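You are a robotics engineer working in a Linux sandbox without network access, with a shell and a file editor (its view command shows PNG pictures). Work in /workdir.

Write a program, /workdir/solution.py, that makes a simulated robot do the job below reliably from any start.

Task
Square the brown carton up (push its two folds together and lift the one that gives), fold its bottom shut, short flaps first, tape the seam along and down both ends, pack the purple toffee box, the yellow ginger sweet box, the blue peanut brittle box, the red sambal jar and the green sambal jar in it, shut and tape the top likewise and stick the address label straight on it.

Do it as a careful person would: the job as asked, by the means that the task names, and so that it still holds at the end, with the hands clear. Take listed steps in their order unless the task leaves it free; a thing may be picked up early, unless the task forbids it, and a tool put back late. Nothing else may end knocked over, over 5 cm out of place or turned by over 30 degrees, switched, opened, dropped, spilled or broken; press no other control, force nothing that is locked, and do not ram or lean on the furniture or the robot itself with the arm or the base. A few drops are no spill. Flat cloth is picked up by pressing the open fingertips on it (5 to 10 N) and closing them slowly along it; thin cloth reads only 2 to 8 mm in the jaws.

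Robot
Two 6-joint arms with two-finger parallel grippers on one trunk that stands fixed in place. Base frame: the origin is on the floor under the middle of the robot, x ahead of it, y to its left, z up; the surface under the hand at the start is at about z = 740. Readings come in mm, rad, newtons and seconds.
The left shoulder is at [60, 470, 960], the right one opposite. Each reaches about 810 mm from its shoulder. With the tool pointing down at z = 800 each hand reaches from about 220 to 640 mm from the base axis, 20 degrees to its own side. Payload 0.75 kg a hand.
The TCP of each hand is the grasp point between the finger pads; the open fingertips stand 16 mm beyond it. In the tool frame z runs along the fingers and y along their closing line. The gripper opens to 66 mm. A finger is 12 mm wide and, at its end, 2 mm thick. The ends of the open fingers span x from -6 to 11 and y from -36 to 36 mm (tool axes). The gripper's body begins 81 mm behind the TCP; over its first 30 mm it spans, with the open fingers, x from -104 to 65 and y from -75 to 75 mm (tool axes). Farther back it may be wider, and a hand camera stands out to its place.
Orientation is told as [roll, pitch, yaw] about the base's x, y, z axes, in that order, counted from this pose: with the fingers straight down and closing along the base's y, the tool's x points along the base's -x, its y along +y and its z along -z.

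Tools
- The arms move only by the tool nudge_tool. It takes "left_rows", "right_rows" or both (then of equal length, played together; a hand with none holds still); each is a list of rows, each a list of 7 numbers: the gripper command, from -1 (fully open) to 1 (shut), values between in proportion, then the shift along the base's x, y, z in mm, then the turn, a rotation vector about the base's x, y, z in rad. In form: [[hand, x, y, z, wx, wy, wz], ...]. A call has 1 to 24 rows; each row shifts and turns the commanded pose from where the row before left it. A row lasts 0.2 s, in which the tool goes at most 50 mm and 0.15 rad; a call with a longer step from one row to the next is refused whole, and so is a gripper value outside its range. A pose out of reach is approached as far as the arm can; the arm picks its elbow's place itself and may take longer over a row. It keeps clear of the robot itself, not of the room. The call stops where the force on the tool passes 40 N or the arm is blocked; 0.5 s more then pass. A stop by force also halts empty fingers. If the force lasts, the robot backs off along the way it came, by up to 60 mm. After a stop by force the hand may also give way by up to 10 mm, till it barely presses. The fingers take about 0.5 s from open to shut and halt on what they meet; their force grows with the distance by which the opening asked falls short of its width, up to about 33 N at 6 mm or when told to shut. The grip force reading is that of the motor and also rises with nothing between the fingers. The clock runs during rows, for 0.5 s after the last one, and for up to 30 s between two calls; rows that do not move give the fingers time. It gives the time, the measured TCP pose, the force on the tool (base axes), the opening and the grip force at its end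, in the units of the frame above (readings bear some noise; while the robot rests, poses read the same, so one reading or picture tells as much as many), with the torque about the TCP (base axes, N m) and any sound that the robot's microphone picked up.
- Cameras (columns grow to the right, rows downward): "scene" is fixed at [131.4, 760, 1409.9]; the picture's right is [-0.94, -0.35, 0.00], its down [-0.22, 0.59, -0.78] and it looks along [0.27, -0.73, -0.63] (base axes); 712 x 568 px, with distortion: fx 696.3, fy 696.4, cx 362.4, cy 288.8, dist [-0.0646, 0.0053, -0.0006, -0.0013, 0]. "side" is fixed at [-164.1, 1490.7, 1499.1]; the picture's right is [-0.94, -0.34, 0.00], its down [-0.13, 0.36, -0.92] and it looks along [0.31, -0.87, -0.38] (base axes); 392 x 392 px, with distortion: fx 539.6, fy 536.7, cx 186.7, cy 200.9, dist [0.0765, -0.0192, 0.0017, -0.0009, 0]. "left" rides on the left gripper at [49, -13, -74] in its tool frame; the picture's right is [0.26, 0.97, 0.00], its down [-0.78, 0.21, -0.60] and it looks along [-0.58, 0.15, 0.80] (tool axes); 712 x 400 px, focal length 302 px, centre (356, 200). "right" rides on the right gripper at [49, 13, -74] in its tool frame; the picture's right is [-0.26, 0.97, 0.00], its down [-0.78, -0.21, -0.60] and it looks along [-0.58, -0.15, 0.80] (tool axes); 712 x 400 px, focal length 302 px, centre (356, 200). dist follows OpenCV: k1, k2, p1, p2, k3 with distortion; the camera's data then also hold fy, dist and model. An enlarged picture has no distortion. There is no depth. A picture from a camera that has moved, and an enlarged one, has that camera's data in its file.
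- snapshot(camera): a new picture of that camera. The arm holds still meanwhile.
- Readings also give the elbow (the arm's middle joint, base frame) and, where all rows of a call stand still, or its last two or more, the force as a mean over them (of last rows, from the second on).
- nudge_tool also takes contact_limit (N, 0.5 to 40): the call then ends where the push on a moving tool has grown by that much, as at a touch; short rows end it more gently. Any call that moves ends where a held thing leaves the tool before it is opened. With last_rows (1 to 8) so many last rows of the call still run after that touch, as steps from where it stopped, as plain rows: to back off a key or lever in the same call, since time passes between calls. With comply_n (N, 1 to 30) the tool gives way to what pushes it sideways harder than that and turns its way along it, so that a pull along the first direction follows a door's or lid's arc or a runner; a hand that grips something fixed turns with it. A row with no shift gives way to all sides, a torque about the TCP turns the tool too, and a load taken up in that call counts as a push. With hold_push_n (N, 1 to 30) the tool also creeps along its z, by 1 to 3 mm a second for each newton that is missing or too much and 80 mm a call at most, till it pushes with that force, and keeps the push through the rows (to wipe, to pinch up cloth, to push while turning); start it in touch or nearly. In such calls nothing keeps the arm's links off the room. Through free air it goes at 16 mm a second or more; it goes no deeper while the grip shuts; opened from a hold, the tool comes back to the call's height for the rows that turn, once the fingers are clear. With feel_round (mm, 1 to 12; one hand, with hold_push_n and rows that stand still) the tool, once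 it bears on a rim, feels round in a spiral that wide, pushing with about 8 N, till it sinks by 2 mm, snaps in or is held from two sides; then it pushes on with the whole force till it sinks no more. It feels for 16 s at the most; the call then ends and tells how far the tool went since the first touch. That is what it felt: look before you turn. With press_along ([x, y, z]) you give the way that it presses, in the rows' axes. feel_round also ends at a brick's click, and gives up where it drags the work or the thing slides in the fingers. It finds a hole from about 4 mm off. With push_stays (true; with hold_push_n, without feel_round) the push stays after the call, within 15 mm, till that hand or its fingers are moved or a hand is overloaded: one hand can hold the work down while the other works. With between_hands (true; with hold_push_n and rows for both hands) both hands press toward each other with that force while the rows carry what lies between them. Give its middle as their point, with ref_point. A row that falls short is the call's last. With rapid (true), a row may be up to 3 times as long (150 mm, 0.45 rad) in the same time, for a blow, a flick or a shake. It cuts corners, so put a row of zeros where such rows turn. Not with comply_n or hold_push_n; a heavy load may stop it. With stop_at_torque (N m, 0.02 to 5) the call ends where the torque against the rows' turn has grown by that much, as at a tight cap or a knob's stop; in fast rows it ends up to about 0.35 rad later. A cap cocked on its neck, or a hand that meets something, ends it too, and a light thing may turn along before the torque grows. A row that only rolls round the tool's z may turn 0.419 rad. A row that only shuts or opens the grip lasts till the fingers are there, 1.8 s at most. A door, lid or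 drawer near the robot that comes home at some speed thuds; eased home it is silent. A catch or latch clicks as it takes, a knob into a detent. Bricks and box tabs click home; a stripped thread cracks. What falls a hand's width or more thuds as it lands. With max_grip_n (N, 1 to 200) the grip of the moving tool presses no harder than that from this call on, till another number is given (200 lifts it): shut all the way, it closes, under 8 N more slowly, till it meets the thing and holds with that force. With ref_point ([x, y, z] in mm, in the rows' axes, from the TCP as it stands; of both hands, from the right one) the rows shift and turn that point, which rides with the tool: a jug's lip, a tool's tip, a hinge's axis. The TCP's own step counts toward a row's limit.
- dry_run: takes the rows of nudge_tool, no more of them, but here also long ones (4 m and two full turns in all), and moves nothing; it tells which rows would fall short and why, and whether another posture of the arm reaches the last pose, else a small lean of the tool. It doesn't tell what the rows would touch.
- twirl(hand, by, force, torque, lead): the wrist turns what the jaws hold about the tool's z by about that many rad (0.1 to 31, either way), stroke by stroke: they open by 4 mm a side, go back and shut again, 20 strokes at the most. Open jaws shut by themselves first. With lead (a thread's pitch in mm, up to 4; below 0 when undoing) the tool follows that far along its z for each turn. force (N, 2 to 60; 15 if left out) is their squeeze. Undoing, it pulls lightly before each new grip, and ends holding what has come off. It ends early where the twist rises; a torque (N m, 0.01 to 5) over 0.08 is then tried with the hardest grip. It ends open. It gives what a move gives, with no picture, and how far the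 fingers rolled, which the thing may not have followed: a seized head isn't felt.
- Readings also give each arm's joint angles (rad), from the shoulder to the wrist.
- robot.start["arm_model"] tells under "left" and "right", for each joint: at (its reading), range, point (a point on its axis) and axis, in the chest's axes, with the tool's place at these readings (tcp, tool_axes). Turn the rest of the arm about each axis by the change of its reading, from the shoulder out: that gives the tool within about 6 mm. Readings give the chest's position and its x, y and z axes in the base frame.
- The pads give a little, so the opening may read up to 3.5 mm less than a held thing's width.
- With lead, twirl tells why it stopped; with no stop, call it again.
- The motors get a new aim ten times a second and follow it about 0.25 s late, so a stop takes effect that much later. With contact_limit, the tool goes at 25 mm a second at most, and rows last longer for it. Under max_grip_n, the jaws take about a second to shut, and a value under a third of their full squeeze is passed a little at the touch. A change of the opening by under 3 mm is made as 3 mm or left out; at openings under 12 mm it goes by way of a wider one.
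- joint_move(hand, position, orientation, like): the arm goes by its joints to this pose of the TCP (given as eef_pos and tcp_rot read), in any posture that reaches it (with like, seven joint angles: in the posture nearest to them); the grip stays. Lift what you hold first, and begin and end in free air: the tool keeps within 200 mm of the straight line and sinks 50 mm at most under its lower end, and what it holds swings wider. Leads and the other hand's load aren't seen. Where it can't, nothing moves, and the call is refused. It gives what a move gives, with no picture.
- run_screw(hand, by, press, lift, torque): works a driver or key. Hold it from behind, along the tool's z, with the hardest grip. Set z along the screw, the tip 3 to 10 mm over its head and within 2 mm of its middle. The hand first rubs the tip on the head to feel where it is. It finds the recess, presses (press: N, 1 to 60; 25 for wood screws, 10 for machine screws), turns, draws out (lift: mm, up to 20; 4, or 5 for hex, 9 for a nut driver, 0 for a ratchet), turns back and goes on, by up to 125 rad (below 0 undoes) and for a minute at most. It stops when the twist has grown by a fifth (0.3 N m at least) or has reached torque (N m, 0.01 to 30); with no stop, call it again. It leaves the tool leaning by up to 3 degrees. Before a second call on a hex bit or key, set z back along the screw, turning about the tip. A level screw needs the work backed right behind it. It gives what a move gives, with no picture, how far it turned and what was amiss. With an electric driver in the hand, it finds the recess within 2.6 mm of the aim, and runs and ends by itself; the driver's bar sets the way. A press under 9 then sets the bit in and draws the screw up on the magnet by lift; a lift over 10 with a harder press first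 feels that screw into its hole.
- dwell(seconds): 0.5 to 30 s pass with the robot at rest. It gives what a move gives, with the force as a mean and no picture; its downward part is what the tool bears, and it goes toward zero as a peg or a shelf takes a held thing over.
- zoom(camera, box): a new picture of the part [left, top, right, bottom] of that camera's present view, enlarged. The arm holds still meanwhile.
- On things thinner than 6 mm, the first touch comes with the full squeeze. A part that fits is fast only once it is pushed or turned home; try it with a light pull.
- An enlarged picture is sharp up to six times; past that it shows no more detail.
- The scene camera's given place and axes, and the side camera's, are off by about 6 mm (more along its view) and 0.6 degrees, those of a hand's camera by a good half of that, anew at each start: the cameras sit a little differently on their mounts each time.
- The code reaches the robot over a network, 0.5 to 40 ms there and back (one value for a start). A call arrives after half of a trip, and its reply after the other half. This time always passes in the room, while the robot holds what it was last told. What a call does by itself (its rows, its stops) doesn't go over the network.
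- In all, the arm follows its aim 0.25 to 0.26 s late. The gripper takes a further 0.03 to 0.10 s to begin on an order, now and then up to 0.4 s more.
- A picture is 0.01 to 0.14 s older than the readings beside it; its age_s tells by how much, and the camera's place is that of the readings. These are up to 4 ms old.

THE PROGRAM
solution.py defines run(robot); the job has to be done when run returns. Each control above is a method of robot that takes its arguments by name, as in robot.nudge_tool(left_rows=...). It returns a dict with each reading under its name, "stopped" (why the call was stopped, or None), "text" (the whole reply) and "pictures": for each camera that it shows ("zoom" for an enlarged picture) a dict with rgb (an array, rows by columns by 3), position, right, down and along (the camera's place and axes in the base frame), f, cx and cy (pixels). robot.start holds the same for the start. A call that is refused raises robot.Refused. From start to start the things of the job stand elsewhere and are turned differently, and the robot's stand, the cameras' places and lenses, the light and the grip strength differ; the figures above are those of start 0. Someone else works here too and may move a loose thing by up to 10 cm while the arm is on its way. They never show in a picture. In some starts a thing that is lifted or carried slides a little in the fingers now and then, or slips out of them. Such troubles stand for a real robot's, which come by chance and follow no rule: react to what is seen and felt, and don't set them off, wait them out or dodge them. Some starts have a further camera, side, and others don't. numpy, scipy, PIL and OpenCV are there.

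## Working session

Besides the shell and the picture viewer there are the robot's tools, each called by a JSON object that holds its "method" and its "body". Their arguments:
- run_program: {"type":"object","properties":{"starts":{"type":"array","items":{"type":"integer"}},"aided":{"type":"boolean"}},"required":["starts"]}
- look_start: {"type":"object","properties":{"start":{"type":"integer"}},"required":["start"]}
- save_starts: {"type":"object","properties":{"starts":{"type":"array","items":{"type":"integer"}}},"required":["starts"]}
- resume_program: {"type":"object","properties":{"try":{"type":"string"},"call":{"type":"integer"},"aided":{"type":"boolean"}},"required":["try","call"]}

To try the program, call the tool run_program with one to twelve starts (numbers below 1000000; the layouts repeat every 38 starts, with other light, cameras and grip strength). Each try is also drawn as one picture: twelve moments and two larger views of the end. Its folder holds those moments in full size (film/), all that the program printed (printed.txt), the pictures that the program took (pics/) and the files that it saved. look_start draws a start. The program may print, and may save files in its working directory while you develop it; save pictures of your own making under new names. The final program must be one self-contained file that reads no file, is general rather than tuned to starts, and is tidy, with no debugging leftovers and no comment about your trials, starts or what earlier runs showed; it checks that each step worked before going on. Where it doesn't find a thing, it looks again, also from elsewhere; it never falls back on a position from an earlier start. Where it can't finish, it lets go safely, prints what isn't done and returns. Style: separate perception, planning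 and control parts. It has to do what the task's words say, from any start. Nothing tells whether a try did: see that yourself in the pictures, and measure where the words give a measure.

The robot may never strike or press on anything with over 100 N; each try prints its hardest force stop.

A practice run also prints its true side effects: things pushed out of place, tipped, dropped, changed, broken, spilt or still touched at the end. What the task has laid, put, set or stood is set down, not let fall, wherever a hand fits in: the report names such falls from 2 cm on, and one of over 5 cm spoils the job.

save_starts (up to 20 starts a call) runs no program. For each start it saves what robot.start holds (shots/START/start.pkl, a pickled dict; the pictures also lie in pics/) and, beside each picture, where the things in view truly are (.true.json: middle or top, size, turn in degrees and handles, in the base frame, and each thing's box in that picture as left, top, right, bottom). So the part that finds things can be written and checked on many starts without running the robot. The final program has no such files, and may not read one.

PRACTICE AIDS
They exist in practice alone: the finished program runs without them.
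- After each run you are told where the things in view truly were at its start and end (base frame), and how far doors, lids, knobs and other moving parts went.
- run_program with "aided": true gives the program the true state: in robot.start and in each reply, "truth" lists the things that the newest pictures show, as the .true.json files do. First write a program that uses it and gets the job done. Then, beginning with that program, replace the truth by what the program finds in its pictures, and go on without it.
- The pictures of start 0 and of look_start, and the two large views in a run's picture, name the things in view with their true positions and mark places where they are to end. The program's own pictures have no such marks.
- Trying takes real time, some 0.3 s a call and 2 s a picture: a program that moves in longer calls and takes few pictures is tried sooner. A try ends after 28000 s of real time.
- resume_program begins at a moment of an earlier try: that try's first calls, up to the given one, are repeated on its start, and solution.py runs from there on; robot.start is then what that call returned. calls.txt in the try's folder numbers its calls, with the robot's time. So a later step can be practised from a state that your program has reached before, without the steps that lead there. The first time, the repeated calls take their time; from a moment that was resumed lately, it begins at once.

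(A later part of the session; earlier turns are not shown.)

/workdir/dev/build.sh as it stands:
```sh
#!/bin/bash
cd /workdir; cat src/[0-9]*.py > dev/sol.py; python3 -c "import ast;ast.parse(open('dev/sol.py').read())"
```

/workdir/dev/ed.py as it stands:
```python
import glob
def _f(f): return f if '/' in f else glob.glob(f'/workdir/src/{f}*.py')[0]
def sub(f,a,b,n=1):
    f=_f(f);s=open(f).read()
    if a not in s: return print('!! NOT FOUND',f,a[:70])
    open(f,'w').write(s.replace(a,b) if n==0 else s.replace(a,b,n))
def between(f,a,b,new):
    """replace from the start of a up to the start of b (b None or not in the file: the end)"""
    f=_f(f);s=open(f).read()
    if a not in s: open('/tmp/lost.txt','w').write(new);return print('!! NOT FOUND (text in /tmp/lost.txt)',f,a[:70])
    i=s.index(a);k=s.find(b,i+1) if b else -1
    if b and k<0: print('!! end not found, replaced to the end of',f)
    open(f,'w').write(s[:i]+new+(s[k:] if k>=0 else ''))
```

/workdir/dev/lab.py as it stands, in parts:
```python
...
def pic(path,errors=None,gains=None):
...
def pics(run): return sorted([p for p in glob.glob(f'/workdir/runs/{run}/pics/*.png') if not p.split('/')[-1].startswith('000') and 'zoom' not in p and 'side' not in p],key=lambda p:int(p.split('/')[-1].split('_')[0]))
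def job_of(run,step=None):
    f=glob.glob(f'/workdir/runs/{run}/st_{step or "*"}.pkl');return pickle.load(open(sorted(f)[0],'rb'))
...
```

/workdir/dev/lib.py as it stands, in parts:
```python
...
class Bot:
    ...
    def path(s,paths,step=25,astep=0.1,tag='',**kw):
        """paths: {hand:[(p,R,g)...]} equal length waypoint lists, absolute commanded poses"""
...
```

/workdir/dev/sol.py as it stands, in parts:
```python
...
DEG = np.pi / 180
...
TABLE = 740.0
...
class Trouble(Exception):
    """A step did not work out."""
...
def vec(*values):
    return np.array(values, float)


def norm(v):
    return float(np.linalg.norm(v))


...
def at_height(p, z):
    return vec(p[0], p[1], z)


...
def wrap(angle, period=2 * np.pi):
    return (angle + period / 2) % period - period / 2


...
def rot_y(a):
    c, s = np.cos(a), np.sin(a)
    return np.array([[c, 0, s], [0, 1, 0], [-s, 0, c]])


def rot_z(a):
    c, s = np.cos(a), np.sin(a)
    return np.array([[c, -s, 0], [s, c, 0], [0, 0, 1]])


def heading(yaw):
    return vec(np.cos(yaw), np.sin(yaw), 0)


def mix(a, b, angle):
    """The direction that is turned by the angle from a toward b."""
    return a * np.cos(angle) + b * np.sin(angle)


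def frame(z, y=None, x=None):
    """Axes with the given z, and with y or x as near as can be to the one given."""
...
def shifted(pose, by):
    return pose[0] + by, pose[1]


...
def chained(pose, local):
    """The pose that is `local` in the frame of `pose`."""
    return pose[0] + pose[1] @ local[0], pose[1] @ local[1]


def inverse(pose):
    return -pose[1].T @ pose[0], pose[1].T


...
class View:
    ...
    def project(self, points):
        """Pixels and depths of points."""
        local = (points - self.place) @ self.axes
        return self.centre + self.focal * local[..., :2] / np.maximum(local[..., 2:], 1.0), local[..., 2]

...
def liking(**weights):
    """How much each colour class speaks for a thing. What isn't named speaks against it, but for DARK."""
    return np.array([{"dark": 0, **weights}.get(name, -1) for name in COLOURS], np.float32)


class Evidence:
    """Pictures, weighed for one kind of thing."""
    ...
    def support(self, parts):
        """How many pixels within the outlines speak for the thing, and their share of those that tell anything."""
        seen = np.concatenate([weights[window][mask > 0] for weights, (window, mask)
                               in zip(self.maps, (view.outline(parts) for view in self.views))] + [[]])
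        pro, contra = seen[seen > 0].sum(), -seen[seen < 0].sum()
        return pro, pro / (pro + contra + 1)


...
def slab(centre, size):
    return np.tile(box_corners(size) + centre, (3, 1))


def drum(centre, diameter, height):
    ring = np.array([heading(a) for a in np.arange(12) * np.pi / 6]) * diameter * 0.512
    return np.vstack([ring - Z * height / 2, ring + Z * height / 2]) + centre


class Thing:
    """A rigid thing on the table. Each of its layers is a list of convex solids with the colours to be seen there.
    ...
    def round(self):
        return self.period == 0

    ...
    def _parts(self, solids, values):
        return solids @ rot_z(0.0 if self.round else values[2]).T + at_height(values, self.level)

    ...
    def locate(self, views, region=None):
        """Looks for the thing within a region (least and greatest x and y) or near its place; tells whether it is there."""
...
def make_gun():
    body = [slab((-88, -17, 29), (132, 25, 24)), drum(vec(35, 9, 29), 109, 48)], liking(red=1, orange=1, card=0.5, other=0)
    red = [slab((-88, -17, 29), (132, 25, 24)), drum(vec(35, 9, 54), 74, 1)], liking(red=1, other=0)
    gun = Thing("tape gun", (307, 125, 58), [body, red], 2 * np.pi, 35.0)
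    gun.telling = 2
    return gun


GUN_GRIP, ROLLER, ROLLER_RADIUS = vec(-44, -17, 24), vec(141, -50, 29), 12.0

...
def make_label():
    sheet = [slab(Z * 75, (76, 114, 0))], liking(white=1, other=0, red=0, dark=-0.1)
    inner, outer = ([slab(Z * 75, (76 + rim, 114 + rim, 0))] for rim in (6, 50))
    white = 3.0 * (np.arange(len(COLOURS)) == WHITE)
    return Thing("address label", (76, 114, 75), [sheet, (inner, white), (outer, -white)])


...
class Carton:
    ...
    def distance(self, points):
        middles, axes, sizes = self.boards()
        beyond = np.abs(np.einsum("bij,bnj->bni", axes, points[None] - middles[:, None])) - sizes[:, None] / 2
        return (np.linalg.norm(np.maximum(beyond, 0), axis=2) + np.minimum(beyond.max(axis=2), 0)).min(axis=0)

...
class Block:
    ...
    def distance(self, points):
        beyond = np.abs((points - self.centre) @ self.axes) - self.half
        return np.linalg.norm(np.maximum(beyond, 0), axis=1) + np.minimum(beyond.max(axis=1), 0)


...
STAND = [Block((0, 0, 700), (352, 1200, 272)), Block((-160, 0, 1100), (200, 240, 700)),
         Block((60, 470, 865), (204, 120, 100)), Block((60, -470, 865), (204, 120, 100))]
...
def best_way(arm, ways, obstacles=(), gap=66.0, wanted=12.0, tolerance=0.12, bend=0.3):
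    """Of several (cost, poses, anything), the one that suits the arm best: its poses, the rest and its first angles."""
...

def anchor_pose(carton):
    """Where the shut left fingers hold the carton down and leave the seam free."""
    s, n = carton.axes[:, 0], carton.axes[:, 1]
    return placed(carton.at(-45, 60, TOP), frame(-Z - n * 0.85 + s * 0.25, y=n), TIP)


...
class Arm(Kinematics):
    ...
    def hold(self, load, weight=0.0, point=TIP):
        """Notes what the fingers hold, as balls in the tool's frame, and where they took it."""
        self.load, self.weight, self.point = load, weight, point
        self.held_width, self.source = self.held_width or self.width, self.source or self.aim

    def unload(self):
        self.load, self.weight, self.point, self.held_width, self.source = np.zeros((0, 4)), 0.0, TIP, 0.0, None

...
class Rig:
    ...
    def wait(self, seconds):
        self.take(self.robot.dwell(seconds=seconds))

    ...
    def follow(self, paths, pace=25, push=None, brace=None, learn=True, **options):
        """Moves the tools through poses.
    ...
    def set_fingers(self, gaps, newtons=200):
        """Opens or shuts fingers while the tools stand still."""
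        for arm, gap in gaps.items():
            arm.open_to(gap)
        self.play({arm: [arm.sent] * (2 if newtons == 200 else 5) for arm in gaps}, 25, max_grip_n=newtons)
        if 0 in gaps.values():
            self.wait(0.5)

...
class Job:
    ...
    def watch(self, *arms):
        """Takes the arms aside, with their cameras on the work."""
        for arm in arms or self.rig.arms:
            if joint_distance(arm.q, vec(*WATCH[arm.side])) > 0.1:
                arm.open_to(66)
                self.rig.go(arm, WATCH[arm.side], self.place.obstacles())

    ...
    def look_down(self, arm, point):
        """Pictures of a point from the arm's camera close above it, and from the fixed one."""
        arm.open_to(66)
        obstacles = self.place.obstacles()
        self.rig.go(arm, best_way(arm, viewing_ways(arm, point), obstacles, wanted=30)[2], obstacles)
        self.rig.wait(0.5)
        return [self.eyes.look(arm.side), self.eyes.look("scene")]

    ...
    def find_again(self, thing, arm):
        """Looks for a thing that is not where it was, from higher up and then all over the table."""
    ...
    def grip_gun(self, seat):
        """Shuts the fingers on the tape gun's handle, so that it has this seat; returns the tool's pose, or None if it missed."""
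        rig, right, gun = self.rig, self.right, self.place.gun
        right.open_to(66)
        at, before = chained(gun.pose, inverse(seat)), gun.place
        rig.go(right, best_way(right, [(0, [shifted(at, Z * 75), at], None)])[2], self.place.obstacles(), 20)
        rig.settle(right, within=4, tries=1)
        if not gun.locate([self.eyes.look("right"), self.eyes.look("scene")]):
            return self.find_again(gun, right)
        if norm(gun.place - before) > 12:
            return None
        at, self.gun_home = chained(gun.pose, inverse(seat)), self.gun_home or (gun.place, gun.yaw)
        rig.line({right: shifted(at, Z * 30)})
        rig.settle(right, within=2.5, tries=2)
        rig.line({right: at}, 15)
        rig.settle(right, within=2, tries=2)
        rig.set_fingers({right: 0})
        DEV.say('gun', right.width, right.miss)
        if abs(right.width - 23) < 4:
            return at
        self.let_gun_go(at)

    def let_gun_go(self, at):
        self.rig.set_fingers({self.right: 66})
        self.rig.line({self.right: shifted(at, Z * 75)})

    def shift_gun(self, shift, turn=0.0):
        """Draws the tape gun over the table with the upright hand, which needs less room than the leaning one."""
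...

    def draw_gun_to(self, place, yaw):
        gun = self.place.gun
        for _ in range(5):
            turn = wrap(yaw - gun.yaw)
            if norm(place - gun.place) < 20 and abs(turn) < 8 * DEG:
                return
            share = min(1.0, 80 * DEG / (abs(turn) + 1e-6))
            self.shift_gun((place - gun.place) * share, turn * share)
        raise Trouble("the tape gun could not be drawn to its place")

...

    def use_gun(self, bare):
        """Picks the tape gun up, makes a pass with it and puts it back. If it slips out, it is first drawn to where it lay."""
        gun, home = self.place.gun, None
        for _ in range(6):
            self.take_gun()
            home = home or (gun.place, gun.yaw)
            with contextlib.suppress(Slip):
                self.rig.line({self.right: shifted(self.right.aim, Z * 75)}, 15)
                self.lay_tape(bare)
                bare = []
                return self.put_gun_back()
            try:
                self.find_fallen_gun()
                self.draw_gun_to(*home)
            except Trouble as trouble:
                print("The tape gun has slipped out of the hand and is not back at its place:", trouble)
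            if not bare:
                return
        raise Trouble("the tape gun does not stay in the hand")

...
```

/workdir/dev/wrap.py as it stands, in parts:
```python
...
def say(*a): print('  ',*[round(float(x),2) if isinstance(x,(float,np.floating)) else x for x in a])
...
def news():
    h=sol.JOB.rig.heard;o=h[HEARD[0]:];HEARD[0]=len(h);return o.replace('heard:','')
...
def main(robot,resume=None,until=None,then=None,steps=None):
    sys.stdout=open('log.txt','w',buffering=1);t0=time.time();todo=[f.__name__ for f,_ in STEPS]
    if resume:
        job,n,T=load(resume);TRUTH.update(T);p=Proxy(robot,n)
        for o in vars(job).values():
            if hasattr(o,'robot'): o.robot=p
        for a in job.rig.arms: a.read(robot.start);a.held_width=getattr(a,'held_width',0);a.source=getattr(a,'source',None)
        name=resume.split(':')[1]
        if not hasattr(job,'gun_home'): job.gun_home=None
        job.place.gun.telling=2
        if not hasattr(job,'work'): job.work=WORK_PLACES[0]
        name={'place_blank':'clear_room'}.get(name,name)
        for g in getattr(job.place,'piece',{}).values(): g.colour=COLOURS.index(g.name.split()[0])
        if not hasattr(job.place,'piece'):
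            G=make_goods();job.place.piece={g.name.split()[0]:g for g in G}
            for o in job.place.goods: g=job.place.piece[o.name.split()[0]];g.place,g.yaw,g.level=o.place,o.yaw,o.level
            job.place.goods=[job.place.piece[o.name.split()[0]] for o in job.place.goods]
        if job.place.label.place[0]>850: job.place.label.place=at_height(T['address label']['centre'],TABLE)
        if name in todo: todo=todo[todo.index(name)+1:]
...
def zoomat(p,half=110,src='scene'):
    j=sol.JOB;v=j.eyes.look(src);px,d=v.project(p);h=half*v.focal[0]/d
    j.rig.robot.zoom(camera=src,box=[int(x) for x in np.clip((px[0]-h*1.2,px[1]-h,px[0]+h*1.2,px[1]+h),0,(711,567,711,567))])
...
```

View /workdir/runs/125_start70/film.png

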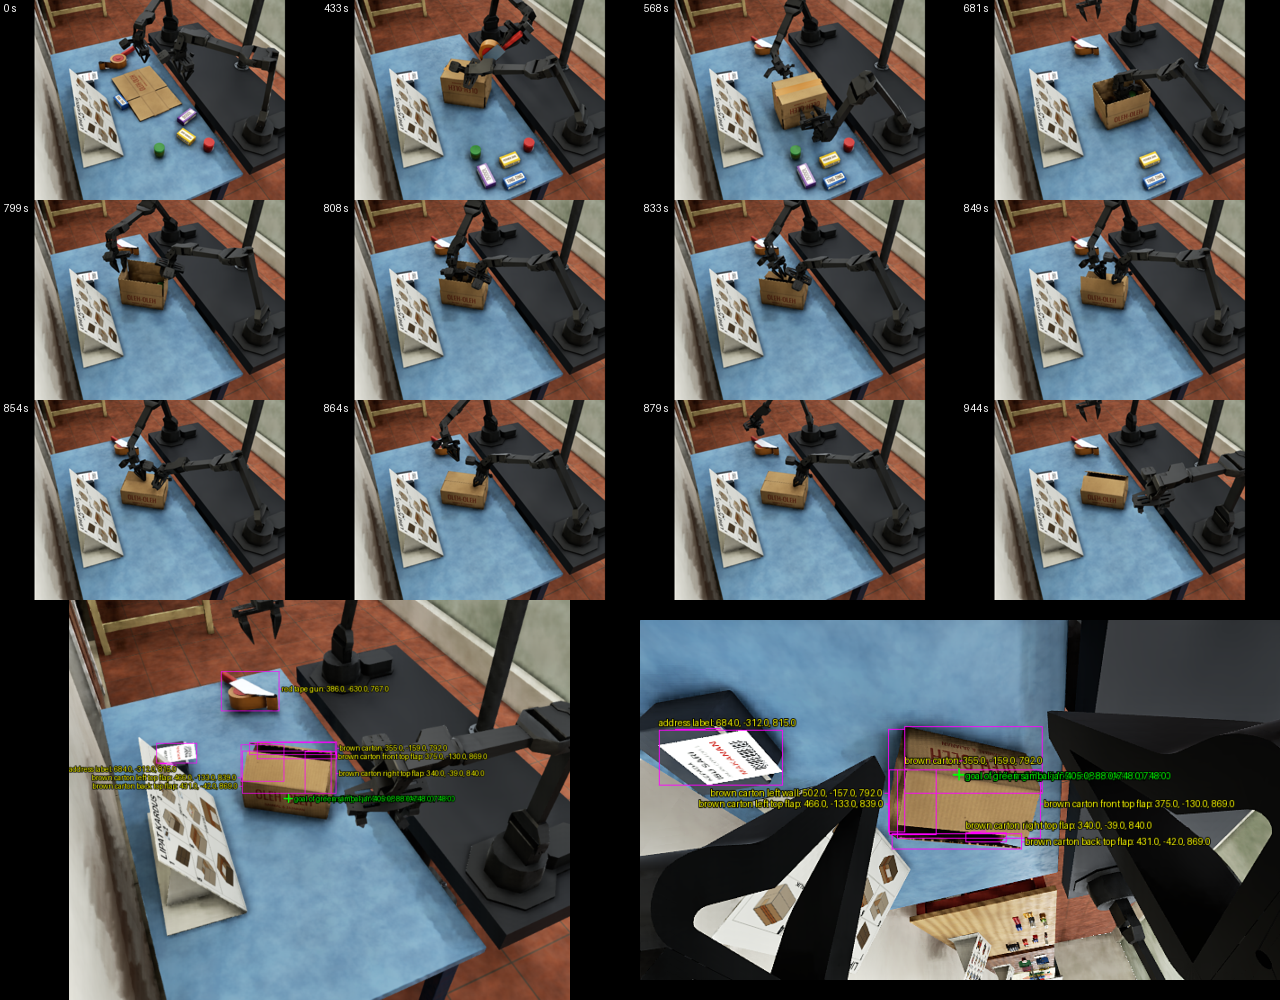

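```bash
cd /workdir/dev; cat > ta.py <<'E'
from lab import *
from sol import *
sol.DEV=sys.modules['wrap']
def flipped():
    handle=slab((-97,17,23),(114,25,24))
    plate=np.array([(x,y,z) for x,y in ((-40,33),(-40,-23),(66,-23),(146,50),(140,58),(98,48)) for z in (55,57)]*2,float)
    body=[handle,drum(vec(35,-9,27),109,48),plate],liking(red=1,orange=1,card=0.5,white=0.7,other=0.2)
    g=Thing("tape gun",(307,125,58),[body,([handle],liking(red=1,other=0)),([plate],liking(white=1,other=0.3))],2*np.pi,35.0);g.telling=3
    return g
ims=[]
for run,nums in (('125_start70',range(410,443)),('117_start53',range(718,746))):
    j,n,T=job_of(run,'fail' if glob.glob(f'/workdir/runs/{run}/st_fail.pkl') else 'label');t=T['red tape gun'];print(t)
    V=[pic(p,j.eyes.errors,j.eyes.gains) for p in pics(run) if int(p.split('/')[-1].split('_')[0]) in nums]
    for mk in (flipped,make_gun):
        g=mk();ok=g.locate(V,(j.place.low,j.place.high));print(ok,g.place,g.yaw/DEG,g.score)
    g=flipped();g.locate(V,(j.place.low,j.place.high))
    sup=[Evidence([v],g.layers[0][1]).support(g._parts(g.layers[0][0],vec(*g.place[:2],g.yaw)))[0] for v in V]
    for k in np.argsort(sup)[::-1][:3]:
        v=V[k];im=v.rgb.copy()
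        for part in g._parts(g.layers[0][0],vec(*g.place[:2],g.yaw)):
            px=v.project(part)[0];cv2.polylines(im,[cv2.convexHull(px.astype(np.int32))],True,(0,255,0),1)
        c=np.clip(v.project(g.place)[0],(130,100),np.array(im.shape[1::-1])-(130,100)).astype(int);ims.append(cv2.resize(im[c[1]-100:c[1]+100,c[0]-130:c[0]+130],(520,400)))
cv2.imwrite('v.png',np.vstack([np.hstack(ims[:3]),np.hstack(ims[3:])])[...,::-1])
E
python3 ta.py
```

```text
{'name': 'red tape gun', 'centre': [386.0, -630.0, 767.0], 'size': [307.0, 125.0, 58.0], 'yaw': 105.0, 'tilt': 176, 'foot_top_z': [726.0, 808.0], 'handles': [[394.0, -725.0, 761.0]]}
   gunfound (7166, 0.59)
True [ 394.6 -616.6  740. ] 109.20926127120516 114005.89938563108
   gunfound (29, 0.0)
False None 0.0 0.0
   gunfound (7166, 0.59)
{'name': 'red tape gun', 'centre': [403.0, -511.0, 767.0], 'size': [307.0, 125.0, 58.0], 'yaw': 54.0, 'tilt': 176, 'foot_top_z': [727.0, 808.0], 'handles': [[335.0, -577.0, 761.0]]}
   gunfound (10000, 0.78)
True [ 403.8 -509.4  740. ] 53.096114648255316 109314.09948940575
   gunfound (4, 0.0)
False None 0.0 0.0
   gunfound (10000, 0.78)
```

View /workdir/dev/v.png

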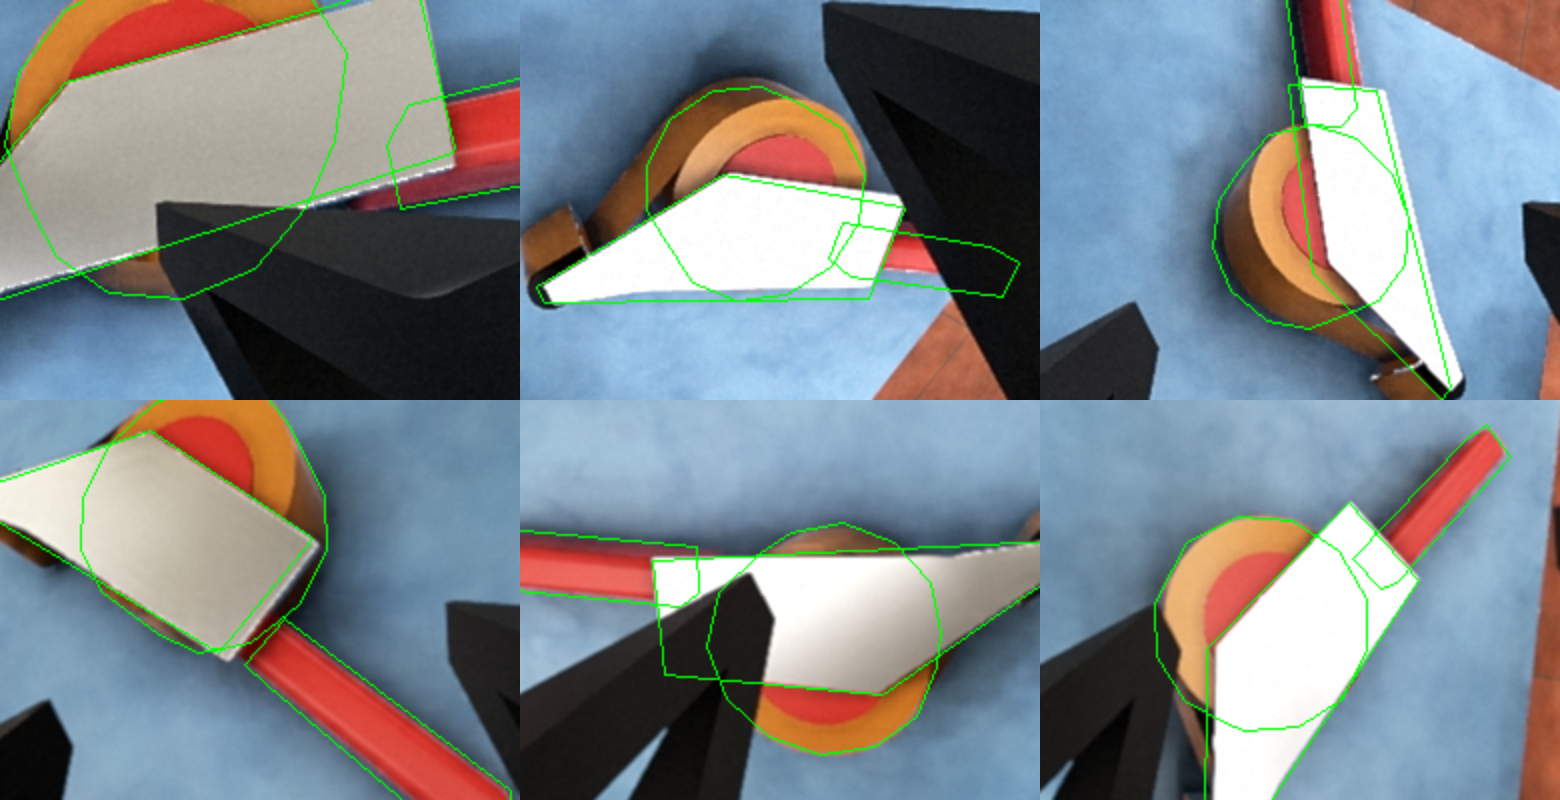

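```bash
cd /workdir/dev; grep -n "make_gun\|telling\|gun\.layers\|gun_seat(" ../src/*.py | cut -c1-170; sed -n '/^def way_out_for_gun/,/^def /p' ../src/*.py | head -30; sed -n '/^def placed/,/^class Kin/p' ../src/10_geometry.py; grep -n "^def \|^class " ../src/10_geometry.py | tr '\n' ' '
```

```text
../src/22_models.py:53:    It counts as found if the pictures bear out the first `telling` of them.
../src/22_models.py:56:    lies, lookalike, telling = False, None, 1
../src/22_models.py:109:        pixels, share = np.min([evidence.support(self._parts(solids, best)) for evidence, solids in layers[:self.telling]], axis=0)
../src/22_models.py:199:def make_gun():
../src/22_models.py:203:    gun.telling = 2
../src/22_models.py:210:def gun_seat(pitch, forward=0.0, upward=0.0):
../src/22_models.py:216:def find_gun_seat(gun, views, tool):
../src/22_models.py:219:              ((gun.layers[0][0], liking(red=1, orange=1, card=0, other=0)), gun.layers[1])]
../src/22_models.py:222:        place, axes = chained(tool, gun_seat(*values))
../src/22_models.py:230:    return gun_seat(*best)
../src/22_models.py:285:        self.goods, self.gun, self.label, self.blank = make_goods(), make_gun(), make_label(), make_blank()
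../src/32_hands.py:215:    points = np.vstack([*gun.layers[0][0], drum(ROLLER, 2 * ROLLER_RADIUS, 48)]) @ rot_z(gun.yaw).T + gun.place
../src/56_tape.py:35:        seats = [chained((0 * Z, rot_z(way_round)), gun_seat(0.0, 8)) for way_round in (np.pi, 0)]
../src/56_tape.py:47:            room = hand_clearance(chained(self.place.gun.pose, inverse(gun_seat(40 * DEG))), 66, STAND)
../src/56_tape.py:50:            elif self.grip_gun(gun_seat(40 * DEG)):
../src/56_tape.py:51:                self.gun_hand = GunHand(self.right, gun_seat(46 * DEG))
../src/56_tape.py:107:        start = GunHand(right, gun_seat(46 * DEG)).rolling(carton, 175, 80, -18)
../src/56_tape.py:111:        seat = find_gun_seat(gun, views, right.now)
def way_out_for_gun(place):
    """The least shift that takes the tape gun away from the flat carton's right fold and not against anything else."""
    gun = place.gun
    points = np.vstack([*gun.layers[0][0], drum(ROLLER, 2 * ROLLER_RADIUS, 48)]) @ rot_z(gun.yaw).T + gun.place
    others = [other for other in (place.feeder(), place.clutter) if other is not None]

    def cost(shift):
        room = min(other.distance(points + shift).min() for other in others)
        return norm(shift) + 3 * max(0, -FOLD_ZONE.distance(points + shift).min()) + 10 * max(0, 15 - room) * shift.any()

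    return min((vec(x, y, 0) for x in range(-40, 41, 20) for y in range(0, -200, -10)), key=cost)
# ======================================================================================================
# Control
# ======================================================================================================

STIFFNESS = vec(80, 260, 215, 55, 100, 22) * 1000
TORQUE_NOISE = vec(400, 600, 800, 200, 700, 50)
FRICTION = vec(0.23, 0.6, 0.47, 0.16, 0.13, 0.28) * DEG
SAG = vec(0, 0.69, 0.69, 0.67, 0.4, 0) * DEG
OVERTRAVEL = vec(0, 0, 0.13, 0, 0, 0)


class Arm(Kinematics):
    """An arm with its readings and with what it has been told. `point` is the spot of the tool that is steered."""

    def __init__(self, side):
        super().__init__(side)
        self.side, self.point = side, TIP
        self.q = self.sent = self.goal = self.last = None
        self.bias, self.sense = np.zeros(6), np.zeros(6)
def placed(point, axes, local):
    """The pose with these axes that has its own point `local` at `point`."""
    return point - axes @ local, axes


def chained(pose, local):
    """The pose that is `local` in the frame of `pose`."""
    return pose[0] + pose[1] @ local[0], pose[1] @ local[1]


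def inverse(pose):
    return -pose[1].T @ pose[0], pose[1].T


def box_corners(size):
    return np.array(list(itertools.product((-0.5, 0.5), repeat=3))) * size


UPPER_ARM, FOREARM, WRIST, ELBOW_OFFSET = 305.9, 300.0, 199.8, 0.1965
JOINT_LOW = vec(-3.0, -1.76, 0.42, -3.0, -1.78, -3.0)
JOINT_HIGH = vec(3.0, 1.17, 3.03, 3.0, 2.14, 3.0)
TIP = vec(2.5, 0, 16)


class Kinematics:
27:class Trouble(Exception): 31:class Touch(Trouble): 35:class Astray(Trouble): 39:class Slip(Trouble): 43:def vec(*values): 47:def norm(v): 51:def unit(v): 55:def flat(v): 59:def at_height(p, z): 63:def cross(a, b): 67:def wrap(angle, period=2 * np.pi): 71:def rot(v): 76:def rotvec(matrix): 80:def rot_y(a): 85:def rot_z(a): 90:def heading(yaw): 94:def mix(a, b, angle): 99:def frame(z, y=None, x=None): 108:def blend(a, b, t): 113:def shifted(pose, by): 117:def turned(pose, matrix, about): 121:def placed(point, axes, local): 126:def chained(pose, local): 131:def inverse(pose): 135:def box_corners(size): 145:class Kinematics: 206:def joint_margin(q): 
```

```bash
cd /workdir/dev; cat > /tmp/e.py <<'E'
from ed import *
between('22','def make_gun():','GUN_GRIP, ROLLER','''class Gun(Thing):
    """The tape gun. Once it has fallen it may lie upside down, with its steel plate on top."""

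    telling, upright, has_fallen = 2, True, False

    def __init__(self):
        handle, red = slab((-88, -17, 29), (132, 25, 24)), liking(red=1, other=0)
        body = [handle, drum(vec(35, 9, 29), 109, 48)], liking(red=1, orange=1, card=0.5, other=0)
        super().__init__("tape gun", (307, 125, 58), [body, ([handle, drum(vec(35, 9, 54), 74, 1)], red)], 2 * np.pi, 35.0)
        handle = slab((-97, 17, 23), (114, 25, 24))
        plate = [(x, y, z) for x, y in ((-40, 33), (-40, -23), (66, -23), (146, 50), (140, 58), (98, 48)) for z in (55, 56, 56, 57)]
        body = [handle, drum(vec(35, -9, 27), 109, 48), plate], liking(red=1, orange=1, card=0.5, white=0.7, other=0.2)
        self.overturned = Thing(self.name, self.size, [body, ([plate], liking(white=1, other=0.3)), ([handle], liking(red=1, other=0, cloth=-0.4))],
                                self.period, self.middle)
        self.overturned.telling = 3

    def locate(self, views, region=None):
        other = self.overturned
        other.place, other.yaw = self.place, self.yaw
        found = super().locate(views, region)
        if self.has_fallen and other.locate(views, region) and (not found or other.score > self.score):
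            self.place, self.yaw, self.upright = other.place, other.yaw, False
            return True
        self.upright |= found
        return found


''')
sub('22','make_gun(), make_label()','Gun(), make_label()')
sub('32','''def anchor_pose(carton):''','''def on_its_nose(pose, side, degrees, pitch, way_round):
    """The pose of the tool that holds the gun by the end of its handle and has raised that by these degrees.

    `side` is 1 for a gun that lies upside down and -1 for one that is upright.
    """
    grip = vec(145, 17 * side, 0) + rot_y(degrees * DEG) @ vec(-245, 0, 22 - 2 * side)
    return chained(pose, (grip, frame(mix(-Z, X, pitch * DEG), y=Y * way_round)))


def righting_ways(place, home, home_yaw):
    """Ways, as (cost, [above, at, ...], None), that hang the overturned gun up, turn it round and lay it down near its home."""
    gun, obstacles = place.gun, place.obstacles(place.gun)[1:]
    room = np.array([(x, y, 30) for x in range(-160, 230, 38) for y in (-65, 0, 65)])
    rests = []
    for x, y, turn in itertools.product(range(-90, 31, 30), range(-210, 121, 30), (0, -25, 25)):
        rest = home + (x, y, 0), rot_z(home_yaw + turn * DEG)
        points = rest[0] + room @ rest[1].T
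        if min((points[:, :2] - place.low).min() + 50, *(other.distance(points).min() for other in obstacles)) > 12:
            rests.append((np.hypot(x, y) / 150 + abs(turn) / 50, rest, home_yaw + turn * DEG))
    for (cost, rest, yaw), pitch, way_round, more in itertools.product(sorted(rests, key=lambda r: r[0])[:6], (0, 25), (1, -1), (0, -2 * np.pi)):
        lifting = [on_its_nose(gun.pose, 1, degrees, pitch * (1 - degrees / 80), way_round) for degrees in (0, 15, 30, 45, 60, 80)]
        laying = [on_its_nose(rest, -1, degrees, np.interp(degrees, (0, 60), (25, 45)), -way_round) for degrees in (70, 55, 40, 25, 12, 0)]
        hung, turn = at_height(lifting[-1][0], TABLE + 300), (yaw - gun.yaw + np.pi) % (2 * np.pi) + more
        turning = [(hung + (at_height(laying[0][0], hung[2]) - hung) * t, rot_z(turn * t) @ lifting[-1][1]) for t in np.linspace(0, 1, 7)]
        yield cost + abs(turn) / 6, [shifted(lifting[0], Z * 75), *lifting, *turning, (turning[-1][0], laying[0][1]), *laying], (rest[0], yaw)


def anchor_pose(carton):''')
between('56','    def draw_gun_to(self','    def use_gun','''    def turn_gun_over(self, home, home_yaw):
        """Lifts the overturned gun by the end of its handle; a light grip lets it hang straight, and it is laid down the other way up."""
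        rig, right, gun = self.rig, self.right, self.place.gun
        (_, at, *path), rest, _ = best_way(right, righting_ways(self.place, home, home_yaw), STAND)
        seat = chained(inverse(at), gun.pose)
        if not self.grip_gun(seat):
            return
        right.hold(np.array([(0, 0, 0, 20)]), 4.6)
        with contextlib.suppress(Slip):
            for k, pose in enumerate(path[:6]):
                rig.follow({right: [pose]}, 15, learn=False)
                DEV.gn(k)
            rig.set_fingers({right: 0}, 12)
            DEV.gn('light')
            rig.set_fingers({right: 0})
            rig.follow({right: path[6:13]}, 20, learn=False)
            DEV.gn('round')
            for k, pose in enumerate(path[13:]):
                rig.follow({right: [pose]}, 12, learn=False)
                DEV.gn(k)
            right.unload()
        self.find_fallen_gun()

    def draw_gun_to(self, place, yaw):
        gun = self.place.gun
        for _ in range(8):
            turn = wrap(yaw - gun.yaw)
            if not gun.upright:
                self.turn_gun_over(place, yaw)
            elif norm(place - gun.place) < 20 and abs(turn) < 8 * DEG:
                return
            else:
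                share = min(1.0, 80 * DEG / (abs(turn) + 1e-6))
                self.shift_gun((place - gun.place) * share, turn * share)
        raise Trouble("the tape gun could not be drawn to its place")

    def find_fallen_gun(self):
        right, gun = self.right, self.place.gun
        gun.place, gun.has_fallen = at_height(right.where, TABLE) + heading(gun.yaw) * 30, True
        self.let_gun_go(right.now)
        self.rig.wait(2)
        if not gun.locate(self.look_down(right, gun.place + Z * 110)):
            self.find_again(gun, right)
        DEV.say('fallen', gun.place, gun.yaw / DEG, gun.upright)

''')
sub('56','at, before = chained(gun.pose, inverse(seat)), gun.place','at, before, upright = chained(gun.pose, inverse(seat)), gun.place, gun.upright')
sub('56','if norm(gun.place - before) > 12:','if norm(gun.place - before) > 12 or gun.upright != upright:')
sub('./wrap.py','''        job.place.gun.telling=2
''','''        if type(job.place.gun) is Thing:
            o=job.place.gun;g=job.place.gun=Gun();g.place,g.yaw=o.place,o.yaw
            for t in job.place.goods: t.lookalike=g
''')
open('wrap.py','a').write('''def gn(tag):
    j=sol.JOB;r=j.right;I=lambda v:np.round(v).astype(int);zoomat(at_height(r.where,TABLE+120),220);T=TRUTH['red tape gun'];d=vec(*T['centre'])-vec(*T['handles'][0])
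    print(' ',tag,'R',I(r.where),I(r.miss),I(r.force),f'w{r.width:.1f}',I(T['centre']),T['yaw'],T['tilt'],T['foot_top_z'],'down',round(np.arcsin(-d[2]/norm(d))/DEG),'' if 'red tape gun' in FRESH else '~',news())
''')
E
PYTHONPATH=.:$PYTHONPATH python3 /tmp/e.py; bash build.sh; cat > ta.py <<'E'
from lab import *
from sol import *
sol.DEV=sys.modules['wrap']
j,n,T=job_of('125_start70','tape');print(j.gun_home,j.place.low)
o=j.place.gun;g=j.place.gun=Gun();g.upright=False
for p,y in (((386,-630),105),((403,-511),54),((450,-450),0),((450,-450),180),((450,-500),-90),((520,-560),-150),((330,-500),-40)):
    g.place,g.yaw=vec(*p,TABLE),y*DEG;t=time.time()
    try:
        P,rest,q=best_way(j.right,righting_ways(j.place,*j.gun_home),STAND);print(p,y,rest,q,time.time()-t)
    except Trouble as e: print(p,y,e,time.time()-t)
E
python3 ta.py
```

```text
(array([ 426. , -475.2,  740. ]), np.float64(0.5185556507105202)) [ 180. -775.]
(386, -630) 105 (array([ 426. , -505.2,  740. ]), np.float64(0.5185556507105202)) [-0.7  0.4  1.7  0.   0.9  0.7] 1.3446590900421143
(403, -511) 54 (array([ 426. , -505.2,  740. ]), np.float64(0.5185556507105202)) [-0.4  0.1  2.3  0.   0.7  1.8] 1.7378456592559814
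(450, -450) 0 (array([ 426. , -505.2,  740. ]), np.float64(0.5185556507105202)) [0.1 0.1 2.3 0.  0.7 0.1] 1.7534334659576416
(450, -450) 180 (array([ 426. , -505.2,  740. ]), np.float64(0.5185556507105202)) [-0.   0.6  1.4  0.   1.1  0. ] 1.3067452907562256
(450, -500) -90 (array([ 426. , -505.2,  740. ]), np.float64(0.5185556507105202)) [ 0.4  0.5  1.7 -0.4  1.1 -1. ] 0.91274094581604
(520, -560) -150 (array([ 426. , -505.2,  740. ]), np.float64(0.5185556507105202)) [-0.1  0.9  1.   0.   1.3 -0.6] 0.9355363845825195
(330, -500) -40 (array([ 426. , -505.2,  740. ]), np.float64(0.5185556507105202)) [ 0.2 -0.1  2.6  0.   0.7  0.9] 0.7337450981140137
```

```bash
cd /workdir; cat > solution.py <<'E'
import sys,os;sys.path.insert(0,'/workdir/dev')
from wrap import *
def go(self):
    gun=self.place.gun;gun.has_fallen=True;gun.place=vec(430,-560,TABLE)
    self.watch(self.left)
    if not gun.locate(self.look_down(self.right, gun.place + Z * 110)): self.find_again(gun,self.right)
    say(gun.place,gun.yaw/DEG,gun.upright,TRUTH['red tape gun'])
    self.draw_gun_to(*self.gun_home)
    self.watch()
def run(robot):
    main(robot,resume='125_start70:tape',steps=[],then=go)
E
```

```text
(no output)
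```

{"method": "resume_program", "body": {"try": "125_start70", "call": 412, "aided": true}}

```text
start 70: the program ran to its end; ended at 610 s after 80 calls; force stops 0; side effects: none; picture: runs/127_start70/film.png
truly, at the start (base frame, mm): brown carton middle [382.0, -41.0, 742.0], turned -84.0 degrees; purple toffee box middle [263.0, 171.0, 756.0], turned -160.0 degrees; brown carton inside top [337.0, -46.0, 828.0], turned -84.0 degrees; yellow ginger sweet box middle [330.0, 288.0, 755.0], turned -67.0 degrees; blue peanut brittle box middle [556.0, -81.0, 757.0], turned 103.0 degrees; red sambal jar middle [261.0, 389.0, 770.0], turned -68.0 degrees; green sambal jar middle [491.0, 319.0, 770.0], turned -8.0 degrees; address label middle [684.0, -312.0, 815.0], turned -99.0 degrees; brown carton back wall middle [399.0, -210.0, 752.0], turned to 178.0 degrees (shut 90.0, open 0.0); brown carton back bottom flap middle [306.0, -220.0, 752.0], turned to 0.0 degrees (shut 90.0, open 0.0); brown carton back top flap middle [492.0, -201.0, 752.0], turned to 0.0 degrees (shut 90.0, open 0.0); brown carton left wall middle [378.0, -6.0, 749.0], turned to 2.0 degrees (shut 90.0, open 0.0); brown carton front bottom flap middle [288.0, -51.0, 742.0], turned to 0.0 degrees (shut 90.0, open 0.0); brown carton front top flap middle [475.0, -32.0, 742.0], turned to 0.0 degrees (shut 90.0, open 0.0); brown carton left bottom flap middle [289.0, -15.0, 749.0], turned to 0.0 degrees (shut 90.0, open 0.0); brown carton left top flap middle [468.0, 3.0, 749.0], turned to 0.0 degrees (shut 90.0, open 0.0)
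truly, at the end (base frame, mm): brown carton middle [334.0, -156.0, 876.0], turned -36.0 degrees; purple toffee box middle [513.0, 445.0, 756.0], turned -90.0 degrees; brown carton inside top [384.0, -86.0, 921.0], turned -36.0 degrees; yellow ginger sweet box middle [379.0, 416.0, 755.0], turned 180.0 degrees; blue peanut brittle box middle [409.0, 518.0, 757.0], turned 180.0 degrees; red sambal jar middle [261.0, 389.0, 770.0], turned -68.0 degrees; green sambal jar middle [512.0, 325.0, 770.0], turned -7.0 degrees; address label middle [684.0, -312.0, 815.0], turned -99.0 degrees; red tape gun middle [430.0, -477.0, 769.0], turned 29.0 degrees; brown carton front bottom flap middle [359.0, -121.0, 927.0], turned to 90.3 degrees (shut 90.0, open 0.0); brown carton right bottom flap middle [452.0, -132.0, 923.0], turned to 90.3 degrees (shut 90.0, open 0.0); brown carton right wall middle [486.0, -158.0, 876.0], turned to 87.8 degrees (shut 90.0, open 0.0); brown carton front top flap middle [335.0, -155.0, 783.0], turned to 1.9 degrees (shut 90.0, open 0.0); brown carton back bottom flap middle [415.0, -54.0, 927.0], turned to 90.3 degrees (shut 90.0, open 0.0); brown carton left bottom flap middle [322.0, -43.0, 923.0], turned to 90.3 degrees (shut 90.0, open 0.0); brown carton right top flap middle [486.0, -159.0, 787.0], turned to 0.0 degrees (shut 90.0, open 0.0)
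truly, parts that move: brown carton back wall turns from 90 (shut) to 0 (open) degrees: 178 at the start, 45 to 178 on the way, 92.2 at the end; brown carton back bottom flap turns from 90 (shut) to 0 (open) degrees: 0 at the start, -1.2 to 90.3 on the way, 90.3 at the end; brown carton back top flap turns from 90 (shut) to 0 (open) degrees: 0 at the start, -4.5 to 1.6 on the way, -0.7 at the end; brown carton left wall turns from 90 (shut) to 0 (open) degrees: 2 at the start, 2 to 135 on the way, 87.8 at the end; brown carton front bottom flap turns from 90 (shut) to 0 (open) degrees: 0 at the start, -1.7 to 90.3 on the way, 90.3 at the end; brown carton front top flap turns from 90 (shut) to 0 (open) degrees: 0 at the start, -0.1 to 5.6 on the way, 1.9 at the end; brown carton left bottom flap turns from 90 (shut) to 0 (open) degrees: 0 at the start, 0 to 148.8 on the way, 90.3 at the end; brown carton left top flap turns from 90 (shut) to 0 (open) degrees: 0 at the start, 0 to 0 on the way, 0 at the end
```

```bash
cd /workdir; cat runs/127_start70/log.txt | cut -c1-220
```

```text
   gunfound (0, 0.0)
   gunfound (229, 0.63)
   [ 388.4 -624.1  740. ] 108.21 False {'name': 'red tape gun', 'centre': [390.0, -625.0, 767.0], 'size': [307.0, 125.0, 58.0], 'yaw': 108.0, 'tilt': 174, 'foot_top_z': [725.0, 810.0], 'handles': [[402.0, -720.0, 761.0]]
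   gunfound (9439, 0.9)
   gunfound (761, 0.92)
   gun 21.8 [ 0.2 -0.4  1.7]
  0 R [ 399 -712  809] [-1  3 -2] [ 2 -2 -4] w21.8 [ 388 -607  800] 108.0 166 [734.0, 867.0] down 15   rip rip rip rip rip, rip rip rip, rip rip rip, rip rip rip rip rip snap thud
  1 R [ 393 -683  866] [-3  2 -3] [ 3 -2 -4] w21.8 [ 382 -586  833] 108.0 151 [733.0, 932.0] down 28  
  2 R [ 378 -643  913] [-2  2 -2] [ 3 -1 -4] w21.8 [ 372 -556  858] 108.0 138 [733.0, 982.0] down 41  
  3 R [ 362 -591  949] [-3  2 -3] [ 2 -1 -4] w21.8 [ 361 -519  876] 108.0 125 [734.0, 1019.0] down 53  
  4 R [ 333 -514  971] [ 0  3 -2] [ 2 -1 -4] w21.8 [ 337 -456  887] 108.0 115 [735.0, 1038.0] down 63  
  5 R [ 335 -512 1027] [-1  1 -3] [ 0  0 -6] w21.8 [ 339 -459  940] 109.0 112 [786.0, 1094.0] down 66  
  light R [ 335 -511 1028] [-2  0 -4] [ 0  1 -5] w22.0 [ 355 -504  928] -71.0 84 [772.0, 1083.0] down 78  
  round R [ 519 -474 1027] [-3  0  0] [ 3  0 -4] w21.8 [ 548 -440  926] 29.0 61 [778.0, 1075.0] down 60  
  0 R [ 522 -474  979] [ -6   1 -13] [-1  0  6] w21.8 [ 554 -441  880] 27.0 60 [732.0, 1029.0] down 59  
  1 R [ 468 -503  948] [-5 -1 -7] [ 2 -1 -3] w21.8 [ 521 -458  864] 27.0 46 [733.0, 996.0] down 45  
  2 R [ 423 -528  908] [-5 -1 -7] [ 4 -1 -1] w21.8 [ 492 -474  842] 28.0 33 [734.0, 951.0] down 32  
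  3 R [ 386 -550  853] [-4  0 -2] [ 1  0 -1] w21.8 [ 469 -488  812] 29.0 18 [736.0, 887.0] down 18  
  4 R [ 364 -562  801] [-3  0 -2] [1 1 0] w21.8 [ 453 -495  783] 29.0 6 [737.0, 828.0] down 5  
  5 R [ 360 -568  763] [ -8   1 -15] [-7  1 29] w22.0 [ 449 -499  773] 29.0 6 [728.0, 818.0] down -6  
  [472]  right hand out of reach, approached as far as the arm can: row 1 (row 1: the arm can't take that pose from this posture; short by 0.0 mm and 0.052 rad)
   gunfound (8372, 0.95)
   gunfound (207, 0.03)
   fallen [ 445.3 -498.7  740. ] 30.56 True
   gunfound (17809, 0.97)
   gunfound (421, 0.02)
   gun 21.8 [ 0.6  1.9 -0.3]
== then 492
```

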